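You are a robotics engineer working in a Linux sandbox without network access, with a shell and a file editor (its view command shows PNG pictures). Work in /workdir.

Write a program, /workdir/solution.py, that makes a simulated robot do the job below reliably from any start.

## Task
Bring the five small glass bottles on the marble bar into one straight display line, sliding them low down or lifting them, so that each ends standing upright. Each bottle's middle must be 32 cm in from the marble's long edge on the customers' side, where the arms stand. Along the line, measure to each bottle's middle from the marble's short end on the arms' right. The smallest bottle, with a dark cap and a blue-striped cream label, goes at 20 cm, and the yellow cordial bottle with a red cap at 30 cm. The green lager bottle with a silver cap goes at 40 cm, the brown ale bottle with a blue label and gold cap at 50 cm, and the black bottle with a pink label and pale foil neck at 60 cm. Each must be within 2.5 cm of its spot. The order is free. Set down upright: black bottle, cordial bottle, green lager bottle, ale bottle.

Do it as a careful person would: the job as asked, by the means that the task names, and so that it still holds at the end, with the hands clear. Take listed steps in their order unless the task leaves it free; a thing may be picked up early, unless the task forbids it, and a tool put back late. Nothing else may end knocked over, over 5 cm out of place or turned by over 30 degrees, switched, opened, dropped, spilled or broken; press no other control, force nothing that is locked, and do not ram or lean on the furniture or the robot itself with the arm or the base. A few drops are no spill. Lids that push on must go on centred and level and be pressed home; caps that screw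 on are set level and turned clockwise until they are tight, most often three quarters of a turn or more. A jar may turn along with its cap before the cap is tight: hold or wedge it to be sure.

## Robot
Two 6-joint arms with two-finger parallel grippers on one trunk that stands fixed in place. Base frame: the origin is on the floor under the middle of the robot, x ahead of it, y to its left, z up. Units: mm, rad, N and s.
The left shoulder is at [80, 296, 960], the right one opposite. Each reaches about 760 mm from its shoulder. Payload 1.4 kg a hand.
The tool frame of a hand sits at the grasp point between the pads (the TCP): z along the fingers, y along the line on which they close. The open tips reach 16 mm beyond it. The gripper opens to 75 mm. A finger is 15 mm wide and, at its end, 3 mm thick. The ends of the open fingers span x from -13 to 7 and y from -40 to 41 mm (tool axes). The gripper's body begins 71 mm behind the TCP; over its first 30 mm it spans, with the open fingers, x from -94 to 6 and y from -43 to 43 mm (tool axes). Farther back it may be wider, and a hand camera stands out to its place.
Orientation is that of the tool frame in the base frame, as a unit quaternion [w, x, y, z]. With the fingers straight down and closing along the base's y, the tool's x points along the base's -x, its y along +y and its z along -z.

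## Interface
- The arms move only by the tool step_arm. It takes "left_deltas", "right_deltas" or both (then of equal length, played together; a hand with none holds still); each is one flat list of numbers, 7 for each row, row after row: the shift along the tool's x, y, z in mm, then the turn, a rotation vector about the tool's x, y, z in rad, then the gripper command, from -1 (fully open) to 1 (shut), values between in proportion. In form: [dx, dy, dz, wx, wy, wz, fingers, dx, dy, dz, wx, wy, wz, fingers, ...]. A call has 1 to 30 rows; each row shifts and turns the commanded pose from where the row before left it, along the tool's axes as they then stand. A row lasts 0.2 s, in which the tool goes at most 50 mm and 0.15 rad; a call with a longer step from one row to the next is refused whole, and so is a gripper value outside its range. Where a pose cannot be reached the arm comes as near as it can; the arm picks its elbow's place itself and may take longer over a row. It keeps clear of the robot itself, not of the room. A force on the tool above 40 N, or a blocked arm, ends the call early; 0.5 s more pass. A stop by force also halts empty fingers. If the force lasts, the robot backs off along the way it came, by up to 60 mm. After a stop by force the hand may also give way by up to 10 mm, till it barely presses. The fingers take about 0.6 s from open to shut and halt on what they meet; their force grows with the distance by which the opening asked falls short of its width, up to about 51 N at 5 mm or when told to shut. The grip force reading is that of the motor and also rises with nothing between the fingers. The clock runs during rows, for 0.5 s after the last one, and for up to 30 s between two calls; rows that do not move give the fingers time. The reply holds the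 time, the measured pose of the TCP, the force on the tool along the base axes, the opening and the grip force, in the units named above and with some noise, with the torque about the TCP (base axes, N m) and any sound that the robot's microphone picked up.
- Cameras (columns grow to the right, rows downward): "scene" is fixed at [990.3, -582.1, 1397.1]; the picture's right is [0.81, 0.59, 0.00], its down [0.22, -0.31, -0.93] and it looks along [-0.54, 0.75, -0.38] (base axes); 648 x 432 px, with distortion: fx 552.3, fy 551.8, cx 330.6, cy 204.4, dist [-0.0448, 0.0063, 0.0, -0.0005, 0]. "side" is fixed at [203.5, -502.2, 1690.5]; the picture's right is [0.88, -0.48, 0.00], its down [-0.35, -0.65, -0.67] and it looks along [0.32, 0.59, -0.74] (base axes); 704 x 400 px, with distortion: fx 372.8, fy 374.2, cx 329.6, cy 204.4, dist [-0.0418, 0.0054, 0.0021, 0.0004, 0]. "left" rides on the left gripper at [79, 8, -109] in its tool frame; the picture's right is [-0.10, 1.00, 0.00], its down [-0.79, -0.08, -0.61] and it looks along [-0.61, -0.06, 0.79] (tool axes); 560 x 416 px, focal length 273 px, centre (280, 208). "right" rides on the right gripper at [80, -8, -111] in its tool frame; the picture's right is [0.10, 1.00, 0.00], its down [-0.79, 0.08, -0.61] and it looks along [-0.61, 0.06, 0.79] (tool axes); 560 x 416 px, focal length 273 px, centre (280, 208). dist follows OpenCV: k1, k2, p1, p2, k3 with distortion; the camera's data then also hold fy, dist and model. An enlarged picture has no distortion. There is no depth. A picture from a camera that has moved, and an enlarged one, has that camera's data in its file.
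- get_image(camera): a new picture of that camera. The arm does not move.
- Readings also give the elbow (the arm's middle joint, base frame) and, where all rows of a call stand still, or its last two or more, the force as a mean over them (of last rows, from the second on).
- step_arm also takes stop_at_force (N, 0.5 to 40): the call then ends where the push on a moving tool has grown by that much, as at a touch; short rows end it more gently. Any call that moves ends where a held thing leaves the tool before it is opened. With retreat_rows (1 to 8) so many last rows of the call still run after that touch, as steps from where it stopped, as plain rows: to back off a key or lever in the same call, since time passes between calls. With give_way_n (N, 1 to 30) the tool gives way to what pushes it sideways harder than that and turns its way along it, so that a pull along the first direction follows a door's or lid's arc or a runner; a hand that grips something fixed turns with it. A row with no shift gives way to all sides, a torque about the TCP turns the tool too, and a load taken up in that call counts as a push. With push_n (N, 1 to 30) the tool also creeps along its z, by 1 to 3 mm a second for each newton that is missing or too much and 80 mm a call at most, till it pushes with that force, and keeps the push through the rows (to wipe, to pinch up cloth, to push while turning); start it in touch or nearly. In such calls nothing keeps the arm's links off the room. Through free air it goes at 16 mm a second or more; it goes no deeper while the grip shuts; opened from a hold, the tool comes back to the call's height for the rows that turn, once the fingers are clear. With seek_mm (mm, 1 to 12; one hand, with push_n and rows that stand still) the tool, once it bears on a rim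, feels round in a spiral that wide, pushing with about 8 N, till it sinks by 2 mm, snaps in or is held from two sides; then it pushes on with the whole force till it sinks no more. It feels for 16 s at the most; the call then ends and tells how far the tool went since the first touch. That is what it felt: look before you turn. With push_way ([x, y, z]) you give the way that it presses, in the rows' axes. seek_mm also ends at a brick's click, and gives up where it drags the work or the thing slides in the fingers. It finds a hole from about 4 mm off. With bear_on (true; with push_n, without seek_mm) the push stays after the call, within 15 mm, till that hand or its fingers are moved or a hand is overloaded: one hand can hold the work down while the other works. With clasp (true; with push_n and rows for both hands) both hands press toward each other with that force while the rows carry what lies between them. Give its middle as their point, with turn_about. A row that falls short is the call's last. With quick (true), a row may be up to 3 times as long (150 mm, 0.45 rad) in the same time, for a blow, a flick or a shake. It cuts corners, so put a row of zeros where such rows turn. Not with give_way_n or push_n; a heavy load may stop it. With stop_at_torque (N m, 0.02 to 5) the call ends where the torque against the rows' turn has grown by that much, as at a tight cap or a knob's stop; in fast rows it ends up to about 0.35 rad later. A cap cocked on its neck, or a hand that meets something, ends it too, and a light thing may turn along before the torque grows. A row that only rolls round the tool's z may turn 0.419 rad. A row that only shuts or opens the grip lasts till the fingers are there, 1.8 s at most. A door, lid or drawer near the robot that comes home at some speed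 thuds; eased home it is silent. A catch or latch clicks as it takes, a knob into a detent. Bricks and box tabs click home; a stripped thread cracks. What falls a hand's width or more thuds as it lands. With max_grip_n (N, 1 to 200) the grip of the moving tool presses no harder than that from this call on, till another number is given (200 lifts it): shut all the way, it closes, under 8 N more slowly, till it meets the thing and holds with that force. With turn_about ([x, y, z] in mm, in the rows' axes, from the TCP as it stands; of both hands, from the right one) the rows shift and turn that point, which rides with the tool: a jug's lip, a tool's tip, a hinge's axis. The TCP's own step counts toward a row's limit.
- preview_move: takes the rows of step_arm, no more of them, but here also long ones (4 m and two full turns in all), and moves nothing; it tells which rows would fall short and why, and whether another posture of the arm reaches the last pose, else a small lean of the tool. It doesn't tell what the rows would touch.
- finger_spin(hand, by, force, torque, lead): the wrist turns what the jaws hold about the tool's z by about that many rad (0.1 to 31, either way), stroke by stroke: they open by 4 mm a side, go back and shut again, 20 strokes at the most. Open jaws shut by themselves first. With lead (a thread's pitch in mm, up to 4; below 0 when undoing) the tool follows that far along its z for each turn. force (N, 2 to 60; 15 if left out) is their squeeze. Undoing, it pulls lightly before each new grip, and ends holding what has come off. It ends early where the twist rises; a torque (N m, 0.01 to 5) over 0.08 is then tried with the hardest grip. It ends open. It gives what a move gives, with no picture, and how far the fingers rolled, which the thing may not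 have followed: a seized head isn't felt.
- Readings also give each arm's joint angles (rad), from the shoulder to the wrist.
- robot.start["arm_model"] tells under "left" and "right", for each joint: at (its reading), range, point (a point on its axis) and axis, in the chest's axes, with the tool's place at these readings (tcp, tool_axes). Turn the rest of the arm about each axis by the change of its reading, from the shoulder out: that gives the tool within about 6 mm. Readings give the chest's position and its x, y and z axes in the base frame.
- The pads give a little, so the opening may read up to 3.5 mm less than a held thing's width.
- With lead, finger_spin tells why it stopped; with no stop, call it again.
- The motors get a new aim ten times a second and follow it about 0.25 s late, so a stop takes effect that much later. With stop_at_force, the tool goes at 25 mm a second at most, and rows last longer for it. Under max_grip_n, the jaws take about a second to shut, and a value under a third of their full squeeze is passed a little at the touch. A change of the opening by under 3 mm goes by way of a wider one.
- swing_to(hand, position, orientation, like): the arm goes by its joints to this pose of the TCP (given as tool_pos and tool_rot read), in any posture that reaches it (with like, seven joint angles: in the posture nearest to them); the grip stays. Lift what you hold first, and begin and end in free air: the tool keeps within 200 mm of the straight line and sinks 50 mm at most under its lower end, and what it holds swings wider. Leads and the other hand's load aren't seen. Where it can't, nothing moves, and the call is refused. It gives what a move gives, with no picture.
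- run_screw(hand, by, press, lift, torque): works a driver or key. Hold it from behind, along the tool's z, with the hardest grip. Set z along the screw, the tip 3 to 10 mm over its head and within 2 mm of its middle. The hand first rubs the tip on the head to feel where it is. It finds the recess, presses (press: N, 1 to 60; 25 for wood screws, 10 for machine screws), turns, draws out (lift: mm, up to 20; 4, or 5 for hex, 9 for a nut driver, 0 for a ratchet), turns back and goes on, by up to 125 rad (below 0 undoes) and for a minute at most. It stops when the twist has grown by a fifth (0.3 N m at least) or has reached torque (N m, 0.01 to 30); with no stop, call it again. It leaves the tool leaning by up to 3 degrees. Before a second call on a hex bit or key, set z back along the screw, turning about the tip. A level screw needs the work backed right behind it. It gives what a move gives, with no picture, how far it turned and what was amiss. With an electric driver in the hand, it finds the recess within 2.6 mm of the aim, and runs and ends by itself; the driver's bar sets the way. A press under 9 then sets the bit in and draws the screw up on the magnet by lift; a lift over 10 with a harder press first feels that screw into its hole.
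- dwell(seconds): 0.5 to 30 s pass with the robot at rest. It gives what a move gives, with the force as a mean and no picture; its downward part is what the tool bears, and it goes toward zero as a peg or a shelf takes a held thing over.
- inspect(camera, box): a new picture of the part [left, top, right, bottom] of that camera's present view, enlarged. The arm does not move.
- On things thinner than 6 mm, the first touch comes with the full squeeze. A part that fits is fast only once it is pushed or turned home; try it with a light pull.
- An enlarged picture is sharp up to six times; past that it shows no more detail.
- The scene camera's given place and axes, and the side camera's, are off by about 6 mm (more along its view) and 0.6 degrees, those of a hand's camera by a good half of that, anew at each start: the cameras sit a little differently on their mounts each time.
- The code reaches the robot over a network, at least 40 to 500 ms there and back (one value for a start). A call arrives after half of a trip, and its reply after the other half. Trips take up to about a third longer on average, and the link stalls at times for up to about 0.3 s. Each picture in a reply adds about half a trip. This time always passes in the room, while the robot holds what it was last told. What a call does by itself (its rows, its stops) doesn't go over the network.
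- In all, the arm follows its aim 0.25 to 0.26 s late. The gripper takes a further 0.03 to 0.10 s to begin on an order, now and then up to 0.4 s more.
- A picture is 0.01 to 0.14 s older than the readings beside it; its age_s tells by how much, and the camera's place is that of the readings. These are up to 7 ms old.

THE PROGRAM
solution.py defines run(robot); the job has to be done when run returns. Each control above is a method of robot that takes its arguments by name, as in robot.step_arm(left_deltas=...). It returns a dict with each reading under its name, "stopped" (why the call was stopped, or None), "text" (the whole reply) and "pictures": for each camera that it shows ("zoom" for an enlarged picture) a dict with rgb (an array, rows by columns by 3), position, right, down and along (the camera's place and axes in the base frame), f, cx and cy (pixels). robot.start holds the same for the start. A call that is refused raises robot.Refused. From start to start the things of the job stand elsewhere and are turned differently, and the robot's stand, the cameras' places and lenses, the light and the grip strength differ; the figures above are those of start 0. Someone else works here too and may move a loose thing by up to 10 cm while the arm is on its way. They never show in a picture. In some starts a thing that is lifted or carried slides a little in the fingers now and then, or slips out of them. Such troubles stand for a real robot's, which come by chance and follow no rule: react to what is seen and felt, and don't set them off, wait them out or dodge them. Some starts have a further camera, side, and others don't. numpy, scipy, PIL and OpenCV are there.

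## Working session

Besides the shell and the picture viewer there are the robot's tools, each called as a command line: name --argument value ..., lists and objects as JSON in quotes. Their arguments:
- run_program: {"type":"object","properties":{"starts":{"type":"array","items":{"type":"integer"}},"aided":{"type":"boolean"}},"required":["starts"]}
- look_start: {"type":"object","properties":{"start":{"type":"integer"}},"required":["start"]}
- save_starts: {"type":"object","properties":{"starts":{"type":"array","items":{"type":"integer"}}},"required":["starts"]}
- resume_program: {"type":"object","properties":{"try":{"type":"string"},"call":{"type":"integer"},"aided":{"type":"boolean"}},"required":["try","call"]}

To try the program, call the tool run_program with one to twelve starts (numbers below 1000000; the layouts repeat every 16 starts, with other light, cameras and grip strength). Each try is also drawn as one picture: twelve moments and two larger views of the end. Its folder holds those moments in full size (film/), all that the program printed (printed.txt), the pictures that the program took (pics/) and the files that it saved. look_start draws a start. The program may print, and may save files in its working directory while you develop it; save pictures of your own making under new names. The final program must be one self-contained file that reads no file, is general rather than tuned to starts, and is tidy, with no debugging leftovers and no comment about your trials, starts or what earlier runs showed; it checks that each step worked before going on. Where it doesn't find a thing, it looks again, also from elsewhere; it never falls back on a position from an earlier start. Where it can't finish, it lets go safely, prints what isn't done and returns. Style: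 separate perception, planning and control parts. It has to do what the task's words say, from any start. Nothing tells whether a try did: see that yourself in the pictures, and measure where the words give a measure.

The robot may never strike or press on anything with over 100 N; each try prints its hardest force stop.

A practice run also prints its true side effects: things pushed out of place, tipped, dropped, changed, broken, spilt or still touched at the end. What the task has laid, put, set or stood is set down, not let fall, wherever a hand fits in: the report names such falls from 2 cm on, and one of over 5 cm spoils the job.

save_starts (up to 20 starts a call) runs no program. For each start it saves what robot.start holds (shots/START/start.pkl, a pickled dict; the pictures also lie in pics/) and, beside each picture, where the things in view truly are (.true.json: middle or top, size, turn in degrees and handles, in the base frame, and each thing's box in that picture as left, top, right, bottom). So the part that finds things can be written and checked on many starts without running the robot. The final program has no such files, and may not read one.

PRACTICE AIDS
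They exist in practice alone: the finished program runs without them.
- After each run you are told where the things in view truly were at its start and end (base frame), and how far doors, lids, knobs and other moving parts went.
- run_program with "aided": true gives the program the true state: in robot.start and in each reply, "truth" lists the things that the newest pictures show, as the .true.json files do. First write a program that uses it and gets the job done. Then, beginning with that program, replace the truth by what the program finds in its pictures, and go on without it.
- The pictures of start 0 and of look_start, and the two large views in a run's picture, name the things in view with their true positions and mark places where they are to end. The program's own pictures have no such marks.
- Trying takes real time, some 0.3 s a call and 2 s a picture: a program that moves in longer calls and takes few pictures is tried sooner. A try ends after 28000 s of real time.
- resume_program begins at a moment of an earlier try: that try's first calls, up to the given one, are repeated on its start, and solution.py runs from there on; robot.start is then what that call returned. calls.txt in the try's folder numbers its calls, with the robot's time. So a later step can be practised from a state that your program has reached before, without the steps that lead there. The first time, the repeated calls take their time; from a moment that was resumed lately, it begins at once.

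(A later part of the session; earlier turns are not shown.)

```bash
cd /workdir && cat src/00_head.py src/30_plan.py src/90_debug.py
```

```text
"""Line up five bottles on a marble bar with two light arms.

Perception fits one model (bar, bottles, camera poses, arm errors) to all pictures.
Planning picks the order, the arm and a clear, low path for each bottle.
Control runs these moves step by step and checks each by sight and feel.
Lengths are in mm and angles in rad, in the base frame unless said otherwise.
"""
import heapq
import itertools
from dataclasses import dataclass
from functools import partial

import cv2
import numpy as np
from scipy import ndimage
from scipy.linalg import block_diag
from scipy.spatial.transform import Rotation

# ======================================================================================
# The job and its things
# ======================================================================================

DEG = np.pi / 180
UP = np.array([0.0, 0.0, 1.0])

LINE_INSET = 320.0
TOLERANCE = 25.0
BAR_HEIGHT = 945.0
BAR_DEPTH = 772.0
BAR_THICKNESS = 30.0


@dataclass(frozen=True, eq=False)
class Bottle:
    """A bottle: its spot along the line, its (height, radius) profile and its looks.

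    The colours of glass, label band and top are Gaussian mixtures with rows of
    (weight, three means, three spreads) over the features of `colour_features`.
    """
    name: str
    along: float
    profile: tuple
    label_band: tuple
    top_from: float
    colours: tuple

    @property
    def height(self):
        return self.profile[-1][0]

    @property
    def radius(self):
        return self.profile[1][1]

    @property
    def weight(self):
        """Roughly, in N, from its size."""
        return 12.8e-6 * np.pi * np.sum(self.radius_at(np.arange(self.height)) ** 2)

    def radius_at(self, z):
        return np.interp(z, *zip(*self.profile))

    def part_at(self, z):
        """Index into `colours` for each height."""
        on_label = (z > self.label_band[0]) & (z < self.label_band[1])
        return np.where(z > self.top_from, 2, on_label.astype(int))


# ======================================================================================
# Planning
# ======================================================================================


@dataclass(frozen=True)
class Stance:
    """How a hand holds a bottle: its slope, and how high and how far past the axis it grips."""
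    pitch: float
    height: float
    depth: float
    cost: float


# The camera hangs under the hand, so a flatter hand, which reaches farther, must grip higher.
STANCES = (Stance(10 * DEG, 99, 3, 0), Stance(5 * DEG, 105, -2, 3), Stance(0, 112, -6, 7),
           Stance(0, 112, -10, 16))
GRIP_YAWS = np.arange(-110, 111, 4) * DEG
SHORTFALLS = np.arange(0.0, 23)
LOOKOUT = (0.35, -0.5, 1.41, 1.5, 0, 0)
STAND_OFF = 75.0
CARRY_LIFT = 8.0
LEAST_BEND = 0.12
LEAST_ROOM = 7.0
EASY_ROOM = 40.0


@dataclass
class Move:
    """One bottle's trip; the route holds rows of its x, its y and the hand's yaw."""
    bottle: Bottle
    hand: str
    stance: Stance
    route: np.ndarray
    shortfall: float
    cost: float


def other_hand(hand):
    return HANDS[1 - HANDS.index(hand)]


def lookout(world, hand):
    """Joint readings that hold a hand back from the bar with its camera on the work."""
    arm, posture = world.arms[hand], np.array(LOOKOUT)
    if world.bar_found:
        places = [world.spot(b) for b in BOTTLES] + [world.foot(b) for b in world.standing]
        x, y, _ = (np.array(places) - arm.base).T
        bearings = arm.inward * np.arctan2(y, x)
        posture[0] = np.clip((bearings.min() + bearings.max()) / 2, -0.4, 0.5)
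    return arm.sided(posture)


def crowding(room, easy=EASY_ROOM):
    return (np.maximum(easy - room, 0) / 10) ** 2 + 5 * np.maximum(2 * LEAST_ROOM - room, 0)


class Workspace:
    """The room that one arm has among the bar, its fellow arm and bottles at given feet."""

    def __init__(self, world, hand, feet):
        self.world, self.hand, self.feet = world, hand, feet
        idle = other_hand(hand)
        position, rot = world.frames(idle, lookout(world, idle))[6]
        self.idle_hand = position + rot @ (-20, 0, -85), 125

    def without(self, bottle):
        return Workspace(self.world, self.hand,
                         {b: foot for b, foot in self.feet.items() if b is not bottle})

    def grip(self, stance, places, back=0.0, lift=0.0):
        """Joint readings that put the hand round a bottle at rows of (x, y, yaw)."""
        world, yaw = self.world, places[..., 2]
        position = places * (1, 1, 0) + heading(yaw) * np.expand_dims(stance.depth - back, -1)
        position = position + UP * np.expand_dims(world.top + stance.height + lift, -1)
        rot = turn(2, yaw) @ turn(1, np.pi / 2 + stance.pitch)
        return world.read_joints(self.hand, solve_joints(world.base(self.hand), position, rot))

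    def place_in_hand(self, stance, joints):
        """The reverse of `grip`: (x, y, yaw) and lift."""
        foot, yaw = self.world.foot_in_hand(self.hand, stance, joints)
        return np.r_[foot[:2], yaw], foot[2] - self.world.top

    def strain(self, joints):
        """By how much postures overstep the joints' ranges."""
        arm = self.world.arms[self.hand]
        low = arm.low + 0.03
        low[2] = ELBOW_STRAIGHT + LEAST_BEND
        return np.maximum(np.maximum(low - joints, joints - arm.high + 0.03), 0).sum(-1)

    def room(self, joints):
        """Least distance from the arm to anything; below zero for postures it cannot take."""
        centres, radii = arm_balls(self.world.frames(self.hand, joints))
        off_slab = np.maximum(self.world.to_bar(centres) * (-1, -1, 1), 0)
        # The slab's top is known well and does not move, so a gap above it counts for more.
        gaps = [3 * (np.linalg.norm(off_slab, axis=-1) - radii) + 18,
                np.linalg.norm(centres - self.idle_hand[0], axis=-1) - self.idle_hand[1] - radii]
        for bottle, foot in self.feet.items():
            x, y, z = np.moveaxis(centres - foot, -1, 0)
            beside = np.maximum(np.sqrt(x * x + y * y) - bottle.radius_at(z - 0.3 * radii), 0)
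            gaps.append(np.sqrt(beside ** 2 + np.maximum(z - bottle.height, 0) ** 2) - radii)
        strain = self.strain(joints)
        return np.where(strain > 0, -100 * strain, np.min(gaps, (0, -1)))

    def carrying_room(self, bottle, stance, places):
        """The same with a bottle in the hand, which has to stay over the slab."""
        feet = places * (1, 1, 0) + self.world.top * UP
        gaps = [self.room(self.grip(stance, places, lift=CARRY_LIFT / 2)),
                2 * self.world.to_bar(feet)[..., :2].min(-1) - 20]
        gaps += [np.linalg.norm(feet - foot, axis=-1) - bottle.radius - other.radius
                 for other, foot in self.feet.items()]
        return np.min(gaps, 0)

    def best_grip(self, stance, foot, shortfalls=(0.0,)):
        """Cost and (x, y, yaw) of the easiest way in and out at a foot, or a little short of it."""
        homeward = unit((self.world.base(self.hand) - foot) * (1, 1, 0))
        places = (foot * (1, 1, 0) + np.multiply.outer(shortfalls, homeward)[:, None]
                  + np.multiply.outer(GRIP_YAWS, UP))
        reached = self.strain(self.grip(stance, places, lift=CARRY_LIFT / 2)) == 0
        short, yaws = reached.argmax(0), np.flatnonzero(reached.any(0))
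        if not len(yaws):
            return np.inf, None
        places, short = places[short[yaws], yaws], np.take(shortfalls, short[yaws])
        joints = self.grip(stance, places, back=np.linspace(0, STAND_OFF, 5)[:, None])
        room = self.room(joints).min(0)
        cost = crowding(room) + 2 * joints[0, :, 4] ** 2 + short / 2 + (short / 4) ** 2
        cost[room < LEAST_ROOM] = np.inf
        return cost.min(), places[cost.argmin()]


def find_path(start, end, spread, room_at, easy, guesses=()):
    """Cost and points of a short, smooth curve with room around it, found by random search."""
    def curves(handles, count):
        t = np.linspace(0, 1, count)[:, None]
        bends = 3 * t * (1 - t) * ((1 - t) * handles[:, None, 0] + t * handles[:, None, 1])
        return start + t * (end - start) + bends

    def costs(paths):
        room = room_at(paths)
        length = np.linalg.norm(np.diff(paths, axis=1) / spread, axis=2).sum(1)
        crowd = crowding(room, easy)
        return 0.5 * length + crowd.mean(1) + 0.5 * crowd.max(1), room.min(1)

    rng = np.random.default_rng(0)
    handles = np.array([np.zeros((2, len(start))), *guesses])
    ends = room_at(np.array([start, end])).min()
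    if costs(curves(handles[:1], 30))[1][0] < min(ends, easy) - 2:
        for width in (1.5, 1, 0.6, 0.35, 0.2, 0.1):
            parents = handles[rng.integers(len(handles), size=50)]
            handles = np.vstack([handles, rng.normal(parents, width * np.array(spread))])
            handles = handles[np.argsort(costs(curves(handles, 30))[0])[:5]]
    paths = curves(handles[:1], 121)
    cost, room = costs(paths)
    return (cost[0] if room[0] >= min(LEAST_ROOM, ends - 1) else np.inf), paths[0]


def plan_transit(space, start, end):
    """Joint readings that take an empty hand from one posture to another, or None."""
    raised = [[(0, -a, 0, 0, 0, 0), (0, -b, 0, 0, 0, 0)] for a in (0, 0.7) for b in (0, 0.7)]
    cost, path = find_path(start, end, (0.2, 0.25, 0.3, 0.4, 0.4, 0.2), space.room, 70, raised)
    return path if np.isfinite(cost) else None


def plan_move(world, feet, bottle, target, routed=True):
    """The cheapest way to take a bottle to a target, or None; unrouted, only its ends count."""
    options, best = [], None
    for hand, stance in itertools.product(HANDS, STANCES):
        space = Workspace(world, hand, feet).without(bottle)
        put_cost, put = space.best_grip(stance, target, SHORTFALLS)
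        if np.isfinite(put_cost):
            take_cost, take = space.best_grip(stance, feet[bottle])
            if np.isfinite(take_cost):
                shortfall = np.linalg.norm((put - target)[:2])
                options.append((Move(bottle, hand, stance, np.array([take, put]), shortfall,
                                     stance.cost + take_cost + put_cost), space))
    for move, space in sorted(options, key=lambda option: option[0].cost):
        if best and best.cost < move.cost + 6:
            break
        if routed:
            room_at = partial(space.carrying_room, bottle, move.stance)
            cost, move.route = find_path(*move.route, (90, 90, 0.5), room_at, EASY_ROOM)
            move.cost += cost
        if move.cost < (best.cost if best else np.inf):
            best = move
    return best


def plan_order(world, feet, todo, routed=True):
    """Moves straight to the spots, for as many bottles as can be had, in a cheap order."""
    ticket, seen, longest = itertools.count(), set(), []
    queue = [(0, next(ticket), [])]
    while queue and len(longest) < len(todo):
        moves = heapq.heappop(queue)[2]
        done = frozenset(move.bottle for move in moves)
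        if done in seen:
            continue
        seen.add(done)
        longest = max(longest, moves, key=len)
        now = feet | {m.bottle: np.array([*m.route[-1, :2], world.top]) for m in moves}
        for bottle in todo:
            if bottle not in done and done | {bottle} not in seen:
                move = plan_move(world, now, bottle, world.spot(bottle), routed)
                if move:
                    cost = sum(m.cost - 8 for m in moves + [move])
                    heapq.heappush(queue, (cost, next(ticket), moves + [move]))
    return longest


def plan_parking(world, feet, todo, to_beat):
    """A move out of the way after which more bottles can reach their spots, or None."""
    places = world.from_bar([(inward, along, 0) for inward in (70, 150, 230)
                             for along in range(80, 800, 80)])
    best = None
    for bottle in sorted(feet, key=lambda b: b not in todo):
        others = np.array([foot for b, foot in feet.items() if b is not bottle])
        free = np.linalg.norm(places[:, None] - others, axis=2).min(1, initial=200)
        detour = sum(np.linalg.norm(places - p, axis=1) for p in (feet[bottle], world.spot(bottle)))
        for place in places[np.argsort(0.3 * detour - free)[:12]]:
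            if not plan_move(world, feet, bottle, place, routed=False):
                continue
            left = [b for b in feet if b in todo or b is bottle]
            stuck = len(left) - len(plan_order(world, feet | {bottle: place}, left, routed=False))
            move = stuck < to_beat and plan_move(world, feet, bottle, place)
            if move:
                best, to_beat = move, stuck
                if not stuck:
                    return best
    return best


def plan_next(world, todo):
    """The move to make now, or None if no bottle can be brought any nearer."""
    feet = world.feet()
    moves = plan_order(world, feet, todo)
    trace("order", moves)
    if len(moves) < len(todo):
        return plan_parking(world, feet, todo, len(todo) - len(moves)) or next(iter(moves), None)
    return moves[0]




TRACE = []
LOG = []
LIVE = []
def trace(*a):
    if not LIVE:
        TRACE.append(a); del TRACE[:-50]; return
    if a[0] == 'move':
        m = a[1]; LOG.append(('arm', m.hand, m.goal.copy(), m.aim, m.trim.copy(), m.drag.copy(), m.fingers, m.joints, getattr(m, 'load', 0)))
    elif a[0] == 'look':
        w = a[1].world; LOG.append(('look', w.mean.copy(), w.cov.astype(np.float32), [BOTTLES.index(b) for b in w.standing], {h: x.joints for h, x in a[1].arms.items()}))
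    elif a[0] == 'found':
        LOG.append(('found', [float(s[a[2]]) for s in a[4]], [int(i) for i in a[2]]))
    elif a[0] == 'order':
        LOG.append(('order', [(BOTTLES.index(m.bottle), m.hand, STANCES.index(m.stance), m.route, m.cost) for m in a[1]]))
    else:
        LOG.append(a)
class Spy:
    def __init__(s, r): s.r = r; s.start = r.start; s.Refused = r.Refused; s.n = 0; s.note('start', {}, r.start)
    def note(s, name, kw, r):
        import sys
        f = sys._getframe(2); st = []
        while f and f.f_code.co_name != 'run': st.append(f.f_code.co_name); f = f.f_back
        LOG.append(('call', s.n, name, kw, {**r, 'pictures': {k: {a: b for a, b in p.items() if a != 'rgb'} for k, p in r['pictures'].items()}}, st[::-1])); s.n += 1
    def __getattr__(s, name):
        def call(**kw):
            r = getattr(s.r, name)(**kw); s.note(name, kw, r); return r
        return call
_run = run
_print = print
def print(*a, **k):
    LOG.append(('print', ' '.join(map(str, a)))); _print(*a, **k)
def run(robot):
    import pickle
    LIVE.append(1)
    try: _run(Spy(robot))
    finally: pickle.dump(LOG, open('log.pkl', 'wb'))
```

```bash
cd /workdir && cat src/10_geom.py src/20_percept.py
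```

```text
# ======================================================================================
# Geometry of the robot
# ======================================================================================

HANDS = ("left", "right")
JOINT_AXES = (2, 1, 1, 1, 0, 2)
LINKS = np.array([(20, 0, 0), (0, 0, 264), (-60, 0, 245), (0, 0, 74), (0, 0, 0), (44, 0, 166.3)])
UPPER_ARM = LINKS[1, 2]
FOREARM = np.linalg.norm(LINKS[2])
ELBOW_STRAIGHT = np.arctan2(-LINKS[2, 0], LINKS[2, 2])
FULL_OPENING = 75.0


def mirrored(points):
    """The points of one finger, followed by those of the other."""
    points = np.array(points, float)
    other = points.copy()
    other[:, 1] *= -1
    return np.vstack([points, other])


FINGER_HULL = np.array([(6, 37, 16), (6, 41, 16), (-4, 37, 16), (6, 67, -55), (6, 67, -72),
                        (6, 38, -72), (-94, 67, -58), (-94, 37, -58)], float)
PALM_HULL = np.array(list(itertools.product((6, -94), (-45, 45), (-60, -100))), float)
# Balls (x, y, z, radius) that cover the robot, by link; link 6 is the tool.
ARM_BALLS = {
    1: np.array([(0, 0, z, 40) for z in (60, 110, 160, 210)], float),
    2: np.array([(0, 0, 0, 50), (-50, 0, 45, 48)]
                + [(-60, 0, z, 37) for z in (90, 130, 170, 210)], float),
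    3: np.array([(0, 0, 0, 44), (-35, 0, 30, 40), (-65, 0, 74, 44)], float),
    6: np.array([(-44, 0, z, 33) for z in (-105, -130, -155, -180)]
                + [(x, 0, -121, 16) for x in (5, 30, 55)] + [(84, 0, -120, 24)], float),
}
OPEN_JAWS = np.vstack([
    mirrored([(4, 39, 15, 1.5), (4, 39.5, 2, 2), (-14, 39.5, 2, 2), (3, 41, -12, 3.5),
              (-24, 41, -12, 3.5), (0, 45, -27, 6), (-34, 45, -29, 6), (-2, 51, -42, 8),
              (-46, 51, -45, 8), (0, 61, -57, 6), (0, 62, -68, 6), (-30, 61, -62, 8),
              (-60, 61, -62, 8), (-88, 61, -62, 8), (0, 38, -86, 8), (-88, 38, -86, 8)]),
    [(x, y, -68, 8) for x in (-2, -45, -88) for y in (-40, -20, 0, 20, 40)]])


def unit(v):
    return v / np.linalg.norm(v, axis=-1, keepdims=True)


def turn(axis, angle):
    """Rotation matrices about a coordinate axis, for any array of angles."""
    angle = np.asarray(angle, float)
    i, j = (axis + 1) % 3, (axis + 2) % 3
    rot = np.zeros(angle.shape + (3, 3))
    rot[..., axis, axis] = 1
    rot[..., i, i] = rot[..., j, j] = np.cos(angle)
    rot[..., j, i] = np.sin(angle)
    rot[..., i, j] = -np.sin(angle)
    return rot


def from_rotvec(vector):
    return Rotation.from_rotvec(vector).as_matrix()


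def to_rotvec(rot):
    return Rotation.from_matrix(rot).as_rotvec()


def heading(yaw):
    return turn(2, yaw)[..., 0]


def link_frames(base, joints):
    """(origin, rotation) of the six links and of the tool."""
    joints = np.asarray(joints, float)
    origin, rot, frames = np.broadcast_to(base, joints.shape[:-1] + (3,)), np.eye(3), []
    for k, (axis, link) in enumerate(zip(JOINT_AXES, LINKS)):
        rot = rot @ turn(axis, joints[..., k])
        frames.append((origin, rot))
        origin = origin + rot @ link
    return frames + [(origin, rot)]


def joint_screws(frames, point):
    """How a point on the hand shifts and turns with each joint, one joint to a column."""
    return np.transpose([np.r_[np.cross(rot[:, axis], point - origin), rot[:, axis]]
                         for (origin, rot), axis in zip(frames, JOINT_AXES)])


def solve_joints(base, position, rot):
    """Joint angles for tool poses; the elbow comes out straight where a pose is too far."""
    wrist = position - rot @ LINKS[5] - base
    swing = np.arctan2(wrist[..., 1], wrist[..., 0])
    local = turn(2, -swing) @ rot
    lean = np.arctan2(local[..., 0, 2], local[..., 2, 2]) % (2 * np.pi)
    out = np.hypot(wrist[..., 0], wrist[..., 1]) - LINKS[0, 0] - LINKS[3, 2] * np.sin(lean)
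    up = wrist[..., 2] - LINKS[3, 2] * np.cos(lean)
    cosine = (out ** 2 + up ** 2 - UPPER_ARM ** 2 - FOREARM ** 2) / (2 * UPPER_ARM * FOREARM)
    bend = np.arccos(np.clip(cosine, -1, 1))
    shoulder = np.arctan2(out, up) - np.arctan2(FOREARM * np.sin(bend),
                                                UPPER_ARM + FOREARM * np.cos(bend))
    elbow = bend + ELBOW_STRAIGHT
    return np.stack([swing, shoulder, elbow, lean - shoulder - elbow,
                     -np.arcsin(np.clip(local[..., 1, 2], -1, 1)),
                     np.arctan2(local[..., 1, 0], local[..., 1, 1])], -1)


def arm_balls(frames, jaws=True):
    """Centres and radii of the balls that cover an arm, with or without its open jaws."""
    groups = list(ARM_BALLS.items()) + ([(6, OPEN_JAWS)] if jaws else [])
    centres = [frames[k][0][..., None, :] + balls[:, :3] @ np.swapaxes(frames[k][1], -1, -2)
               for k, balls in groups]
    return np.concatenate(centres, -2), np.concatenate([balls[:, 3] for _, balls in groups])


class ArmModel:
    """An arm as its motors read it. Joint angles are signed alike for both arms."""

    def __init__(self, hand, start):
        model = start["arm_model"][hand]
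        self.hand = hand
        self.inward = 1.0 if hand == "right" else -1.0
        self.base = np.array([*model["point"][0][:2], model["point"][1][2]])
        self.base += np.round(start["chest position"])
        ends = np.array([self.from_reading(end) for end in np.transpose(model["range"])])
        self.low, self.high = ends.min(0), ends.max(0)
        position, rot = self.pose(self.from_reading(model["at"]))
        eye, axes = picture_pose(start["pictures"][hand])
        self.mount = rot.T @ (eye - position), rot.T @ axes

    def from_reading(self, angles):
        return self.sided([*np.take(angles, (0, 1, 3, 4)), angles[5] - np.pi / 2, angles[6]])

    def sided(self, joints):
        """A posture of the right arm, mirrored if this is the left one."""
        return np.array(joints, float) * (self.inward, 1, 1, 1, self.inward, self.inward)

    def pose(self, joints):
        return link_frames(self.base, joints)[6]

    def joints_in_reply(self, reply):
        rot = Rotation.from_quat(np.roll(reply[self.hand + "_tool_rot"], -1)).as_matrix()
        return solve_joints(self.base, np.array(reply[self.hand + "_tool_pos"], float), rot)

    def joints_in_picture(self, picture):
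        eye, axes = picture_pose(picture)
        rot = axes @ self.mount[1].T
        return solve_joints(self.base, eye - rot @ self.mount[0], rot)


def picture_pose(picture):
    axes = np.stack([picture["right"], picture["down"], picture["along"]], 1)
    return np.array(picture["position"], float), Rotation.from_matrix(axes).as_matrix()


# ======================================================================================
# Perception
# ======================================================================================

# Edges of the open jaws that a hand camera sees against the room: two ends, outward side.
JAW_EDGES = (((-6, 36.9, 12), (-24, 37.2, -9), -1), ((-24, 37.2, -9), (-45, 38.6, -33), -1),
             ((6, 40.9, 12), (6, 45.3, -12), 1), ((6, 45.3, -12), (6, 60.5, -48), 1))
GRID_STEP = 6.0
CANDIDATES = 10
FOUND_SCORE = 1.5
STAY_BONUS = 1.2
STAY_SCORE = 0.4
FARTHEST_MOVE = 130.0


class World:
    """A Gaussian belief about the bar, the bottles and the errors of cameras and arms."""

    def __init__(self, start):
        self.arms = {hand: ArmModel(hand, start) for hand in HANDS}
        self.fixed_cameras = [name for name in start["pictures"] if name not in HANDS]
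        # For each block of unknowns: its spread at first, and its drift between looks.
        blocks = {"bar": ([100, 100, 3, 1 * DEG], [0.1, 0.1, 0, 0]), "depth": ([4], [0])}
        for bottle in BOTTLES:
            blocks[bottle] = [100, 100], [2, 2]
        for name in self.fixed_cameras:
            blocks[name] = [7] * 3 + [0.6 * DEG] * 3, [0.2] * 3 + [0.01 * DEG] * 3
        for hand in HANDS:
            blocks[hand, "offset"] = np.array([0.5, 0.4, 0.5, 2, 2, 2]) * DEG, [0.06 * DEG] * 6
            blocks[hand, "sag"] = [0.5 * DEG] * 3, [0.03 * DEG] * 3
            blocks[hand, "base"] = [9, 5, 3], [0.6] * 3
            blocks[hand, "mount"] = [3] * 3 + [0.4 * DEG] * 3, [0.05] * 3 + [0.01 * DEG] * 3
        ends = np.cumsum([len(spread) for spread, _ in blocks.values()])
        self.index = {key: slice(end - len(blocks[key][0]), end) for key, end in zip(blocks, ends)}
        self.mean = np.zeros(ends[-1])
        self.cov = np.diag(np.concatenate([spread for spread, _ in blocks.values()]) ** 2)
        self.drift = np.diag(np.concatenate([drift for _, drift in blocks.values()]) ** 2)
        self["bar"][2], self["depth"][0] = BAR_HEIGHT, BAR_DEPTH
        self.bar_found = False
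        self.standing = []
        self.held = None

    def __getitem__(self, key):
        return self.mean[self.index[key]]

    def put(self, bottle, place, spread):
        """Forget what was known of a bottle and take it to stand about here."""
        block = self.index[bottle]
        self.mean[block] = place[:2]
        self.cov[block, :] = self.cov[:, block] = 0
        self.cov[block, block] = np.eye(2) * spread ** 2
        self.standing = [b for b in BOTTLES if b is bottle or b in self.standing]
        if self.held and self.held.bottle is bottle:
            self.held = None

    def hold(self, move):
        """Take a move's bottle to be in its hand."""
        self.standing.remove(move.bottle)
        self.held = move

    @property
    def top(self):
        return self["bar"][2]

    def from_bar(self, points):
        """From (inward, along, up), measured from the bar's near right corner."""
        return self["bar"][:3] + np.asarray(points, float) @ turn(2, self["bar"][3]).T

    def to_bar(self, points):
        return (points - self["bar"][:3]) @ turn(2, self["bar"][3])

    def foot(self, bottle):
        return np.array([*self[bottle], self.top])

    def feet(self):
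        return {bottle: self.foot(bottle) for bottle in self.standing}

    def spot(self, bottle):
        return self.from_bar([LINE_INSET, bottle.along, 0])

    def miss(self, bottle):
        return np.linalg.norm(self.foot(bottle) - self.spot(bottle))

    def base(self, hand):
        return self.arms[hand].base + self[hand, "base"]

    @staticmethod
    def levers(joints):
        """How far the hand hangs out beyond each of the three lifting joints, in half metres."""
        angles = np.cumsum(joints[..., 1:4], -1) - (0, ELBOW_STRAIGHT, 0)
        spans = np.sin(angles) * (UPPER_ARM, FOREARM, 120)
        return np.cumsum(spans[..., ::-1], -1)[..., ::-1] / 500

    def joint_error(self, hand, joints):
        error = np.zeros(np.shape(joints)) + self[hand, "offset"]
        error[..., 1:4] += self[hand, "sag"] * self.levers(joints)
        return error

    def true_joints(self, hand, read):
        return read + self.joint_error(hand, read)

    def read_joints(self, hand, true):
        return true - self.joint_error(hand, true)

    def frames(self, hand, read):
        return link_frames(self.base(hand), self.true_joints(hand, read))

    def foot_in_hand(self, hand, stance, read):
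        """The foot of a bottle that is held in a stance, and the hand's yaw."""
        position, rot = self.frames(hand, read)[6]
        yaw = np.arctan2(rot[1, 2], rot[0, 2])
        return position - stance.depth * heading(yaw) - stance.height * UP, yaw


class View:
    """One picture, with the camera's pose as the world's belief has it."""

    def __init__(self, world, name, picture, postures, widths):
        self.world, self.name, self.widths = world, name, widths
        self.postures = dict(postures)
        if name in HANDS:
            self.postures[name] = world.arms[name].joints_in_picture(picture)
        self.given = picture_pose(picture)
        self.focal = np.array([picture["f"], picture.get("fy", picture["f"])], float)
        self.centre = np.array([picture["cx"], picture["cy"]], float) - 0.5
        self.dist = np.array(picture.get("dist", np.zeros(5)), float)
        self.rgb = cv2.GaussianBlur(np.asarray(picture["rgb"], np.float32), (0, 0), 0.7)
        self.tone = np.sqrt(self.rgb + 4)
        self.wobble = np.zeros(6)
        self.follow_world()
        self.mask_robot()
        self.lines = self.find_lines()

    def follow_world(self):
        """Set eye and axes, and their derivatives by the world's and this view's unknowns."""
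        world = self.world
        self.slope = np.zeros((6, len(world.mean)))
        if self.name in HANDS:
            hand, read = self.name, self.postures[self.name]
            frames = world.frames(hand, read)
            position, rot = self.tool = frames[6]
            mount, error = world.arms[hand].mount, world[hand, "mount"]
            eye = position + rot @ (mount[0] + error[:3])
            axes = rot @ from_rotvec(error[3:]) @ mount[1]
            screws = joint_screws(frames, eye)
            self.slope[:, world.index[hand, "offset"]] = screws
            self.slope[:, world.index[hand, "sag"]] = screws[:, 1:4] * world.levers(read)
            self.slope[:3, world.index[hand, "base"]] = np.eye(3)
            self.slope[:, world.index[hand, "mount"]] = block_diag(rot, rot)
            self.play = np.array([1.0] * 3 + [0.15 * DEG] * 3)
        else:
            error = world[self.name]
            eye, axes = self.given[0] + error[:3], from_rotvec(error[3:]) @ self.given[1]
            self.tool = eye, axes
            self.slope[:, world.index[self.name]] = np.eye(6)
            self.play = np.array([0.7] * 3 + [0.04 * DEG] * 3)
        shift, twist = np.split(self.wobble * self.play, 2)
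        twist = from_rotvec(twist)
        self.eye, self.axes = eye + shift, twist @ axes
        self.tool = self.eye + twist @ (self.tool[0] - eye), twist @ self.tool[1]

    def project(self, points):
        """Pixels and depths of points."""
        local = (points - self.eye) @ self.axes
        depth = local[..., 2]
        flat = local[..., :2] / np.maximum(depth, 1)[..., None]
        if self.dist.any():
            k1, k2, p1, p2 = self.dist[:4]
            x, y = np.clip(flat[..., 0], -2, 2), np.clip(flat[..., 1], -2, 2)
            r2 = x * x + y * y
            gain = 1 + r2 * (k1 + k2 * r2) + 2 * (p1 * y + p2 * x)
            flat = np.stack([x * gain + p2 * r2, y * gain + p1 * r2], -1)
        return np.clip(flat * self.focal + self.centre, -9e3, 9e3).astype(np.float32), depth

    @staticmethod
    def sample(image, pixels, mode=cv2.INTER_LINEAR):
        values = cv2.remap(image, pixels.reshape(-1, pixels.shape[-2], 2), None, mode,
                           borderMode=cv2.BORDER_REPLICATE)
        return values.reshape(pixels.shape[:-1] + image.shape[2:])

    def mask_robot(self):
        """Note for each pixel how far one can see before the robot or its load is in the way."""
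        shapes = []
        for hand, read in self.postures.items():
            frames = self.world.frames(hand, read)
            position, rot = frames[6]
            finger = FINGER_HULL - (0, (FULL_OPENING - self.widths[hand]) / 2, 0)
            for hull in (finger, finger * (1, -1, 1), PALM_HULL):
< truncated lines 341-496 >
            continue
        points, normals = points[seen], normals[seen]
        near = np.median(view.focal[0] / view.project(points)[1])
        reach = window * max(1, round(near))
        residual, weight, scale = view.edge_offsets(points, normals, reach)
        normals = normals / scale[:, None]
        by_camera = np.hstack([normals, np.cross(points - view.eye, normals)])
        by_world = by_camera @ view.slope
        by_bar = by_world[:, world.index["bar"]]
        by_world[:, world.index[thing]][:, :2] -= normals[:, :2]
        by_bar[:, 2] -= normals[:, 2]
        if thing == "bar":
            by_bar[:, 3] -= np.cross(points - world["bar"][:3], normals)[:, 2]
            far = world.to_bar(points)[:, 0] > depth - 1
            by_world[:, world.index["depth"].start] -= far * (normals @ heading(world["bar"][3]))
        yield residual, by_world, by_camera * view.play, 0.3 * weight, 0.5 * reach


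def jaw_terms(world, view, window):
    """Residuals that tie a hand camera to the open jaws in its own picture."""
    if view.widths.get(view.name, 0) < FULL_OPENING - 1:
        return
    position, rot = view.tool
    edges = [straight_edge(position + rot @ (flip * np.array(a)),
                           position + rot @ (flip * np.array(b)),
                           rot[:, 1] * flip[1] * side, view.eye, 3)
             for a, b, side in JAW_EDGES for flip in np.array([(1, 1, 1), (1, -1, 1)])]
    points, normals = map(np.vstack, zip(*edges))
    residual, weight, scale = view.edge_offsets(points, normals, window)
    by_camera = np.hstack([normals, np.cross(points - view.eye, normals)]) / scale[:, None]
    by_world = np.zeros((len(points), len(world.mean)))
    mount = world.index[view.name, "mount"]
    by_world[:, mount] = by_camera @ view.slope[:, mount]
    yield residual, by_world, 0 * by_camera, 0.03 * weight, 0.5 * window


def fit(world, views, prior, windows):
    """Move the belief from its prior to agree with the views; returns the new covariance."""
    size = len(prior)
    certainty = block_diag(np.linalg.inv(world.cov), np.eye(6 * len(views)))
    for window in windows:
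        rows = []
        for k, view in enumerate(views):
            for residual, by_world, by_view, weight, spread in itertools.chain(
                    line_terms(world, view, max(1, window / 3)),
                    outline_terms(world, view, window), jaw_terms(world, view, window)):
                slope = np.zeros((len(residual), len(certainty)))
                slope[:, :size], slope[:, size + 6 * k:size + 6 * k + 6] = by_world, by_view
                rows.append((residual, slope, weight, np.full(len(residual), spread)))
        residual, slope, weight, spread = map(np.concatenate, zip(*rows))
        pull = certainty @ np.concatenate([world.mean - prior] + [v.wobble for v in views])
        step = np.zeros(len(certainty))
        for slack in (2, 1.4, 1):
            trust = weight / (1 + ((residual + slope @ step) / (slack * spread)) ** 2) ** 2
            normal = slope.T @ (slope * trust[:, None]) + certainty
            step = -np.linalg.solve(normal, slope.T @ (trust * residual) + pull)
        world.mean += step[:size]
        for view, change in zip(views, step[size:].reshape(-1, 6)):
            view.wobble += change
            view.follow_world()
    for view in views:
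        view.mask_robot()
    return np.linalg.inv(normal)[:size, :size]


def square_up(world, views):
    """Find roughly how the room is turned, and how far each wrist is off its readings."""
    yaws = np.arange(-30, 30.1, 0.5) * DEG
    score = sum(v.squareness(turn(2, -yaws) @ v.axes) for v in views if v.name not in HANDS)
    world["bar"][3] = yaws[np.argmax((score + 1) * np.exp(-np.abs(yaws)))]
    room = turn(2, world["bar"][3])
    offsets = np.zeros((15 ** 3, 6))
    offsets[:, 3:] = np.array(list(itertools.product(range(-7, 8), repeat=3))) * DEG
    for hand in HANDS:
        arm = world.arms[hand]
        score = sum(v.squareness(room.T @ arm.pose(v.postures[hand] + offsets)[1] @ arm.mount[1])
                    for v in views if v.name == hand)
        likely = np.exp(-5 * (offsets ** 2).sum(1))
        world[hand, "offset"][:] = offsets[np.argmax((score + 1) * likely)]
    for view in views:
        view.follow_world()


def find_rim(world, views, inward, places, stretch):
    """Where across `inward` the bright slab begins, and how well that is seen."""
    along = np.cross(UP, inward)
    points = places[:, None, None] * inward + stretch[:, None] * along + world.top * UP
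    total = np.zeros(len(places))
    for view in views:
        grey, score = np.log(view.rgb.mean(2) + 10), 0
        facing = places > view.eye @ inward
        for drop, share in ((0, 1.0), (BAR_THICKNESS, 0.5 * facing)):
            pixels, depth = view.project(points - drop * UP)
            across = view.project(points - drop * UP + inward)[0] - pixels
            across = 2.5 * unit(across + np.float32(1e-6))
            inner, outer = view.sample(grey, pixels + across), view.sample(grey, pixels - across)
            bright = np.clip(2 * (inner - np.percentile(grey, 90)) + (3 if drop else 1.7), 0, 1)
            step = np.clip((inner - outer) / 0.25, -1, 1) * bright * view.sees(pixels, depth)
            score = score + share * step.mean(1)
        total += ndimage.gaussian_filter1d(ndimage.maximum_filter1d(score, 9), 3)
    return places[total.argmax()], total.max()


def find_bar(world, views):
    """Place the bar's near right corner from its long edge and its short end."""
    inward, along, _ = turn(2, world["bar"][3]).T
    edge, edge_score = find_rim(world, views, inward, np.arange(180.0, 620, 2),
                                np.arange(-400.0, 700, 12))
    end, end_score = find_rim(world, views, along, np.arange(-900.0, 200, 2),
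                              -edge - np.arange(10.0, BAR_DEPTH, 10))
    world["bar"][:2] = (edge * inward + end * along)[:2]
    world.bar_found = min(edge_score, end_score) > 0.6
    trace("bar", edge, edge_score, end, end_score)


def colour_features(world, view):
    """Brightness and two hues on a log scale, against the colour of the marble."""
    patch = np.stack(np.meshgrid(np.arange(20, 690, 20), np.arange(20, 950, 20), 0), -1)
    pixels, depth = view.project(world.from_bar(patch.reshape(-1, 3)))
    marble = view.sample(view.rgb, pixels)[view.sees(pixels, depth)]
    if len(marble) < 30:
        marble = view.rgb[view.rgb.sum(2) >= np.percentile(view.rgb.sum(2), 95)]
    marble = marble[np.argsort(marble.sum(1))[len(marble) // 2:len(marble) * 9 // 10]].mean(0)
    red, green, blue = np.moveaxis(np.log(view.rgb / (marble + 1) + 0.04), 2, 0)
    return np.dstack([(red + green + blue) / 3, red - green, green - blue])


class Evidence:
    """What one view says for or against a bottle standing at a place."""

    def __init__(self, world, view):
        self.view = view
        low, size = np.array([-3.3, -1.8, -1.0]), np.array([0.12, 0.05, 0.05])
        shape = np.array([34, 72, 56])
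        cells = np.clip((colour_features(world, view) - low) // size, 0, shape - 1).astype(int)
        cells = np.ravel_multi_index(np.moveaxis(cells, 2, 0), shape)
        count = np.bincount(cells[view.free_depth > 1e4], minlength=shape.prod()).reshape(shape)
        usual = ndimage.gaussian_filter(count / (count.sum() + 1) / size.prod(), 1.0) + 0.01
        levels = np.ix_(*[low[k] + size[k] * (np.arange(shape[k]) + 0.5) for k in range(3)])
        self.odds = {}
        for bottle in BOTTLES:
            ratios = np.stack([self.density(part, levels) / usual for part in bottle.colours], -1)
            table = np.log(0.15 + np.minimum(ratios, 15)).astype(np.float32)
            self.odds[bottle] = table.reshape(-1, 3)[cells]

    @staticmethod
    def density(mixture, levels):
        total = 0
        for weight, *row in mixture:
            for level, mean, spread in zip(levels, row[:3], row[3:]):
                weight = weight * np.exp(-0.5 * ((level - mean) / spread) ** 2) / (2.507 * spread)
            total = total + weight
        return total

    def votes(self, bottle, feet):
        """Points on a bottle at each of the feet, and what each adds to its score."""
        view, odds = self.view, self.odds[bottle]
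        face, heights = bottle_face(bottle, feet, view.eye)
        pixels, depth = view.project(face)
        colour = view.sample(odds, pixels)[..., np.arange(len(heights)), bottle.part_at(heights)]
        colour *= view.sees(pixels, depth) / len(heights)
        rim, normals = bottle_outline(bottle, feet, view.eye, 14)
        pixels, depth = view.project(rim)
        across = view.project(rim + 4 * normals)[0] - pixels
        step = view.sample(view.tone, pixels + across) - view.sample(view.tone, pixels - across)
        contrast = np.minimum(np.linalg.norm(step, axis=-1) / 2.5, 1) - 0.4
        beyond = np.maximum(view.sample(odds, pixels + 1.5 * across)[..., 0], 0)
        edge = (1.5 * contrast - 0.5 * beyond) * view.sees(pixels, depth) / rim.shape[-2]
        return np.concatenate([face, rim], -2), np.concatenate([colour, edge], -1)


def candidates(world, evidence, bottle, blur):
    """Likely feet of a bottle, and for each view the foot close by that suits it best."""
    low, high = np.array([12, 12]), np.array([520, 950])
    if bottle in world.standing:
        last = np.clip(world.to_bar(world.foot(bottle))[:2], low, high)
        low, high = np.maximum(last - FARTHEST_MOVE, low), last + FARTHEST_MOVE
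    grid = np.meshgrid(*[np.arange(a, b, GRID_STEP) for a, b in zip(low, high)], 0)
    feet = world.from_bar(np.concatenate(grid, -1))
    maps = [e.votes(bottle, feet)[1].sum(-1) for e in evidence]
    reach = np.arange(-2 * blur, 2 * blur + 1)
    penalty = 0.06 * (reach[:, None] ** 2 + reach ** 2) / max(blur, 1) ** 2
    total = sum(ndimage.grey_dilation(m, structure=-penalty, mode="nearest") for m in maps)
    peaks = np.argwhere(total == ndimage.maximum_filter(total, 7))
    peaks = peaks[np.argsort(-total[tuple(peaks.T)])[:CANDIDATES]]
    per_view = []
    for score in maps:
        padded = np.pad(score, 2 * blur, constant_values=-9)
        best = [(padded[i:i + len(reach), j:j + len(reach)] - penalty).argmax() for i, j in peaks]
        cells = peaks + reach[np.transpose(np.unravel_index(best, penalty.shape))]
        per_view.append(feet[tuple(cells.T)])
    return feet[tuple(peaks.T)], np.array(per_view)


def find_bottles(world, views, blur):
    """The set of places that explains the views best: {bottle: (foot, score, stayed)}."""
    evidence = [Evidence(world, view) for view in views]
    places, shifted, votes, scores = [], [], [], []
    bottles = [b for b in BOTTLES if not (world.held and world.held.bottle is b)]
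    for bottle in bottles:
        feet, per_view = candidates(world, evidence, bottle, blur)
        bonus = np.zeros(len(feet))
        if bottle in world.standing:
            apart = np.linalg.norm(feet - world.foot(bottle), axis=1) > GRID_STEP
            feet = np.insert(feet[apart], 0, world.foot(bottle), 0)
            per_view = np.insert(per_view[:, apart], 0, world.foot(bottle), 1)
            bonus = np.insert(bonus[apart], 0, STAY_BONUS)
        places.append(feet)
        shifted.append(per_view)
        votes.append([e.votes(bottle, f) for e, f in zip(evidence, per_view)])
        scores.append(bonus + sum(vote.sum(-1) for _, vote in votes[-1]))
    choice = np.ix_(*[range(len(feet)) for feet in places])
    shares = [score[axis] for score, axis in zip(scores, choice)]
    for i, j in itertools.permutations(range(len(bottles)), 2):
        gaps = np.linalg.norm(places[i][:, None] - places[j], axis=2)
        loss = 50.0 * (gaps < bottles[i].radius + bottles[j].radius - 12)
        for view, (points, vote), feet in zip(views, votes[i], shifted[j]):
            for k, foot in enumerate(feet):
                loss[:, k] += (vote * hidden_by(bottles[j], foot, view.eye, points)).sum(1)
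        shares[i] = shares[i] - loss[choice[i], choice[j]]
    total = sum(shares)
    best = np.unravel_index(total.argmax(), total.shape)
    trace("found", total, best, places, shares)
    return {bottle: (places[i][best[i]], shares[i][best], bottle in world.standing and not best[i])
            for i, bottle in enumerate(bottles)}


def find_lean(world, views):
    """How far a held bottle that rests on the bar leans away from the hand, and its foot."""
    bottle, hand, stance = world.held.bottle, world.held.hand, world.held.stance
    position, rot = next(view.tool for view in views if view.name == hand)
    ahead = unit(np.cross(rot[:, 1], UP))
    lean, depth, side = map(np.ravel, np.meshgrid(np.arange(-27, 27.1, 1.5) * DEG,
                                                  np.arange(-16.0, 42, 2), (-1, 0, 1)))
    axes = np.stack([ahead, rot[:, 1], np.cross(ahead, rot[:, 1])], 1) @ turn(1, lean)
    gripped = position - np.outer(depth, ahead) + np.outer(side, rot[:, 1])
    drop = gripped[:, 2] - world.top - bottle.radius * np.abs(np.sin(lean))
    feet = gripped - axes[..., 2] * (drop / axes[:, 2, 2])[:, None]
    score = -0.1 * np.abs(lean) - 0.001 * np.abs(depth - stance.depth)
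    for view in views:
        eyes = (view.eye - feet)[:, None] @ axes
        rim, normals = bottle_outline(bottle, -eyes[:, 0], np.zeros(3), 8)
        rim = feet[:, None] + (rim + eyes) @ np.swapaxes(axes, 1, 2)
        pixels, distance = view.project(rim)
        across = view.project(rim + normals @ np.swapaxes(axes, 1, 2))[0] - pixels
        across = 1.5 * unit(across + np.float32(1e-6))
        step = view.sample(view.tone, pixels + across) - view.sample(view.tone, pixels - across)
        seen = view.sees(pixels, distance, view.past_robot)
        for other in world.standing:
            seen &= ~hidden_by(other, world.foot(other), view.eye, rim, 3)
        score += ((np.tanh(np.linalg.norm(step, axis=-1) / 4) - 0.25) * seen).mean(1)
    return lean[score.argmax()], feet[score.argmax()]


def understand(world, views):
    """Bring the belief up to date with new views."""
    first = not world.bar_found
    world.cov += world.drift
    prior = world.mean.copy()
    if first:
        square_up(world, views)
        prior[world.index["bar"]] = world["bar"]
        fit(world, views, prior, (12, 8, 5, 3))
        find_bar(world, views)
        if not world.bar_found:
            world.mean = prior
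            return
        prior[world.index["bar"]][:2] = world["bar"][:2]
        fit(world, views, prior, (10, 6, 4, 3))
    for bottle, (foot, score, stayed) in find_bottles(world, views, blur=int(first)).items():
        if score < (STAY_SCORE if stayed else FOUND_SCORE):
            world.standing = [b for b in world.standing if b is not bottle]
        elif not stayed:
            world.put(bottle, foot, 8)
            prior[world.index[bottle]] = world[bottle]
    world.cov = fit(world, views, prior, (5, 4, 3, 2, 2))
```

```bash
cd /workdir && cat dev/build.sh dev/common.py dev/lg.py dev/t3.py dev/t4.py dev/pv.py dev/sub.py; ls
```

```text
#!/bin/bash
# usage: build.sh [final]
cd /workdir
if [ "$1" = final ]; then cat src/[0-8]*.py | grep -v '^ *trace(' > solution.py; else cat src/[0-9]*.py > solution.py; fi
cat src/[0-9]*.py > dev/sol.py
import os; os.environ['OMP_NUM_THREADS']='1'; os.environ['OPENBLAS_NUM_THREADS']='1'
import sys,glob,pickle,time; sys.path.insert(0,'/workdir/dev')
import sol
from sol import *
from mont import mont
cv2.setNumThreads(1)
np.set_printoptions(linewidth=200,suppress=True,precision=2)
MARB={0:(400,-450),1:(400,-350),2:(400,-350),3:(400,-350),4:(450,-200),5:(400,-450),6:(400,-350),7:(450,-400),8:(300,-550),9:(300,-250),10:(400,-400),11:(400,-450),12:(300,-450),13:(300,-550),14:(450,-200),15:(400,-350)}
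NAMES=dict(zip(('dash','cordial','beer','ale','sparkling'),BOTTLES))
def truth(r): return {NAMES[t['name'].split()[1]]:np.array([*t['centre'][:2],945.]) for t in r['truth'] if 'centre' in t and 'sealed' in t['name']}
import json
def load_survey(d):
    """old exploration logs -> (seed, start, [(name,picture,postures)], truth)"""
    s=int(d.split('start')[1]); st=pickle.load(open(f'/workdir/shots/{s}/start.pkl','rb')); w=World(st); out=[]
    for t,c,r in pickle.load(open(d+'/log.pkl','rb')):
        if t=='move': post={h:w.arms[h].joints_in_reply(r) for h in HANDS}
        for k,P in r['pictures'].items(): out.append((k,P,post,dict(left=75,right=75))); T=truth(r)
    return s,st,out,T
SURV=[d for d in sorted(glob.glob('/workdir/runs/00[56]_*')) if not d.endswith('start24')]
def draw(w,v,sc=1):
    im=cv2.resize((255*(v.rgb[...,::-1]/255)**.75).astype(np.uint8),None,fx=sc,fy=sc,interpolation=cv2.INTER_CUBIC)
    O=[bottle_outline(b,w.foot(b),v.eye,8)[0] for b in w.standing]
    c=w.from_bar([(0,1300,0),(0,0,0),(w['depth'][0],0,0),(w['depth'][0],900,0)]); O+=[straight_edge(a,b,UP,v.eye,15)[0] for a,b in zip(c,c[1:])]; O.append(O[-3]-BAR_THICKNESS*UP)
    X=np.vstack(O); u,z=v.project(X); u=u[v.sees(u,z)]
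    if v.name in HANDS:
        p,R=v.tool; u=np.vstack([u]+[v.project(straight_edge(p+R@(f*a),p+R@(f*b),UP,v.eye,3)[0])[0] for a,b,_ in JAW_EDGES for f in np.array([(1,1,1),(1,-1,1)])])
    for x in u: cv2.circle(im,tuple(int(round(a)) for a in (x+.5)*sc-.5),1 if sc>1 else 0,(0,255,0),-1)
    return im[::-1,::-1] if v.name in HANDS else im
def load_run(d):
    """log with the pictures put back"""
    L=pickle.load(open(d+'/log.pkl','rb')); F={}
    for f in sorted(glob.glob(d+'/pics/*.png'),key=lambda f:int(os.path.basename(f).split('_')[0])): F.setdefault(f.split('_')[-1][:-4],[]).append(f)
    class Pic(dict):
        def __missing__(s,k):
            if k=='rgb': return cv2.imread(s['file'])[...,::-1]
            raise KeyError(k)
    for e in L:
        if e[0]=='call':
            for k,p in e[4]['pictures'].items(): e[4]['pictures'][k]=Pic(p,file=F[k].pop(0))
    return L
def replay(d):
    """yields (index in log, world before the look, [(name,pic,postures,widths)], look entry, calls)"""
    L=load_run(d); st=L[0][4]; w=World(st); post={h:w.arms[h].joints_in_reply(st) for h in HANDS}; wid=dict(left=75,right=75); pics=[]; calls=[]; T={}; mv=None
    for i,e in enumerate(L):
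        if e[0]=='call':
            c=e; r=e[4]
            for t in r.get('truth',[]):
                if 'sealed' in t['name']: T[NAMES[t['name'].split()[1]]]=t
            if e[2]=='get_image': pics+=[(k,p,dict(post),dict(wid)) for k,p in r['pictures'].items()]
        elif e[0]=='arm': post[e[1]]=e[7]; wid[e[1]]=c[4][e[1]+'_width']
        elif e[0] in('order','chosen') and e[1]: m=e[1][0]; mv=Move(BOTTLES[m[0]],m[1],STANCES[m[2]],m[3],0,m[4])
        elif e[0]=='look':
            held=mv if min(wid.values())<70 else None
            def after(w=w,e=e,held=held): w.mean=e[1].copy(); w.cov=e[2].astype(float); w.standing=[BOTTLES[k] for k in e[3]]; w.bar_found=True; w.held=held
            w.held=held
            if held: w.standing=[b for b in w.standing if b is not held.bottle]
            yield c,w,pics,after,T
            after(); pics=[]
from common import *
d=glob.glob('runs/'+sys.argv[1])[0]; lo,hi=int(sys.argv[2]),int(sys.argv[3])
L=pickle.load(open(d+'/log.pkl','rb'))
last={}
for e in L:
    if e[0]=='call': c=e
    if not lo<=c[1]<=hi: continue
    r=c[4]
    if e[0]=='arm':
        h=e[1]; base=np.array([60,300. if h=='left' else -300,960]); p,R=link_frames(base,e[7])[6]; g,G=link_frames(base,e[2])[6]; Z=turn(2,-e[2][0])
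        print(c[1],'%.0f'%r['t'],h[0],'/'.join(x for x in c[5] if x not in('send','call','follow')),'n%d'%(len(c[3][h+'_deltas'])//7),g.round().astype(int),'e',(Z@(p-g)).round(1),(Z@to_rotvec(R@G.T)/DEG).round(1),'aim',(Z@(e[3][0]-p)).round().astype(int),round((Z@to_rotvec(e[3][1]@R.T))[1]/DEG,1),'F',(Z@r[h+'_wrist_force']).round().astype(int),'w',r[h+'_width'],round(r[h+'_finger_force']),r['stopped'] or '',[l[:250] for l in r['text'].split('\n') if 'reach' in l or 'sound' in l.lower() or 'heard' in l.lower()] or '')
    elif e[0]=='call' and 'truth' in r:
        for t in r['truth']:
            if 'sealed' in t['name']:
                v=(*t['centre'],t['tilt'])
                if last.setdefault(t['name'],v)!=v: print('      T',e[1],t['name'].split()[1],v); last[t['name']]=v
    elif e[0] in('print','note'): print('   ',*e[1:])
    elif e[0]=='found' and len(sys.argv)>4: print('    found',np.round(e[1],1),e[2])
from common import *
def layout(s):
    st=pickle.load(open(f'shots/{s}/start.pkl','rb')); w=World(st); w['bar'][:2]=MARB[s%16]; w.bar_found=True
    for f in glob.glob(f'shots/{s}/pics/*.true.json')+glob.glob(f'shots/{s+16}/pics/*.true.json'):
        j=json.load(open(f)); j=j if isinstance(j,list) else j['things']
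        for b,p in truth({'truth':j}).items(): w.put(b,p,1)
    return w
def show(w,moves):
    feet=w.feet(); out=[]
    for m in moves:
        sp=Workspace(w,m.hand,feet).without(m.bottle); r=[sp.room(sp.grip(m.stance,m.route[k],back=np.linspace(0,STAND_OFF,5))).min() for k in(0,-1)]
        feet[m.bottle]=np.array([*m.route[-1,:2],w.top])
        out.append('%s %s%d y%d>%d r%d/%d/%d s%d'%(m.bottle.name[:3],m.hand[0],STANCES.index(m.stance),m.route[0,2]/DEG,m.route[-1,2]/DEG,r[0],sp.carrying_room(m.bottle,m.stance,m.route).min(),r[1],np.linalg.norm(feet[m.bottle]-w.spot(m.bottle))+.1))
    return ' | '.join(out)
if __name__=='__main__':
  for s in range(16):
    w=layout(s); t=time.time(); mv=plan_order(w,w.feet(),w.standing); print(s,len(w.standing),len(mv),'%.1fs'%(time.time()-t),show(w,mv),flush=True)
from common import *
for d in sorted(glob.glob('runs/'+sys.argv[1])):
    for c,w,pics,after,T in replay(d):
        if w.held and 'stand_upright' in c[5]:
            after(); V=[View(w,*p) for p in pics]; t=time.time(); l,f=find_lean(w,V); t=time.time()-t
            l1,f1=find_lean(w,[v for v in V if v.name==w.held.hand])
            tr=T.get(w.held.bottle,{})
            print(d[5:],c[1],w.held.bottle.name,'lean %.1f own %.1f'%(l/DEG,l1/DEG),f.round(),tr.get('centre'),tr.get('tilt'),'%.1fs'%t)
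from common import *
L=load_run(glob.glob('runs/'+sys.argv[1])[0]); ns=[int(x) for x in sys.argv[3:]]; ims=[]
for e in L:
    if e[0]=='call' and e[1] in ns:
        for k,p in e[4]['pictures'].items(): im=(255*(p['rgb'][...,::-1]/255)**.75).astype(np.uint8); ims.append(im[::-1,::-1] if k in HANDS else im)
mont(ims,min(3,len(ims)) if len(ims)!=4 else 2,sys.argv[2])
def sub(p,*pairs):
    s=open(p).read()
    for a,b in pairs:
        assert a in s,(p,a); s=s.replace(a,b)
    open(p,'w').write(s)
dev
pics
runs
shots
solution.py
src
start0
```

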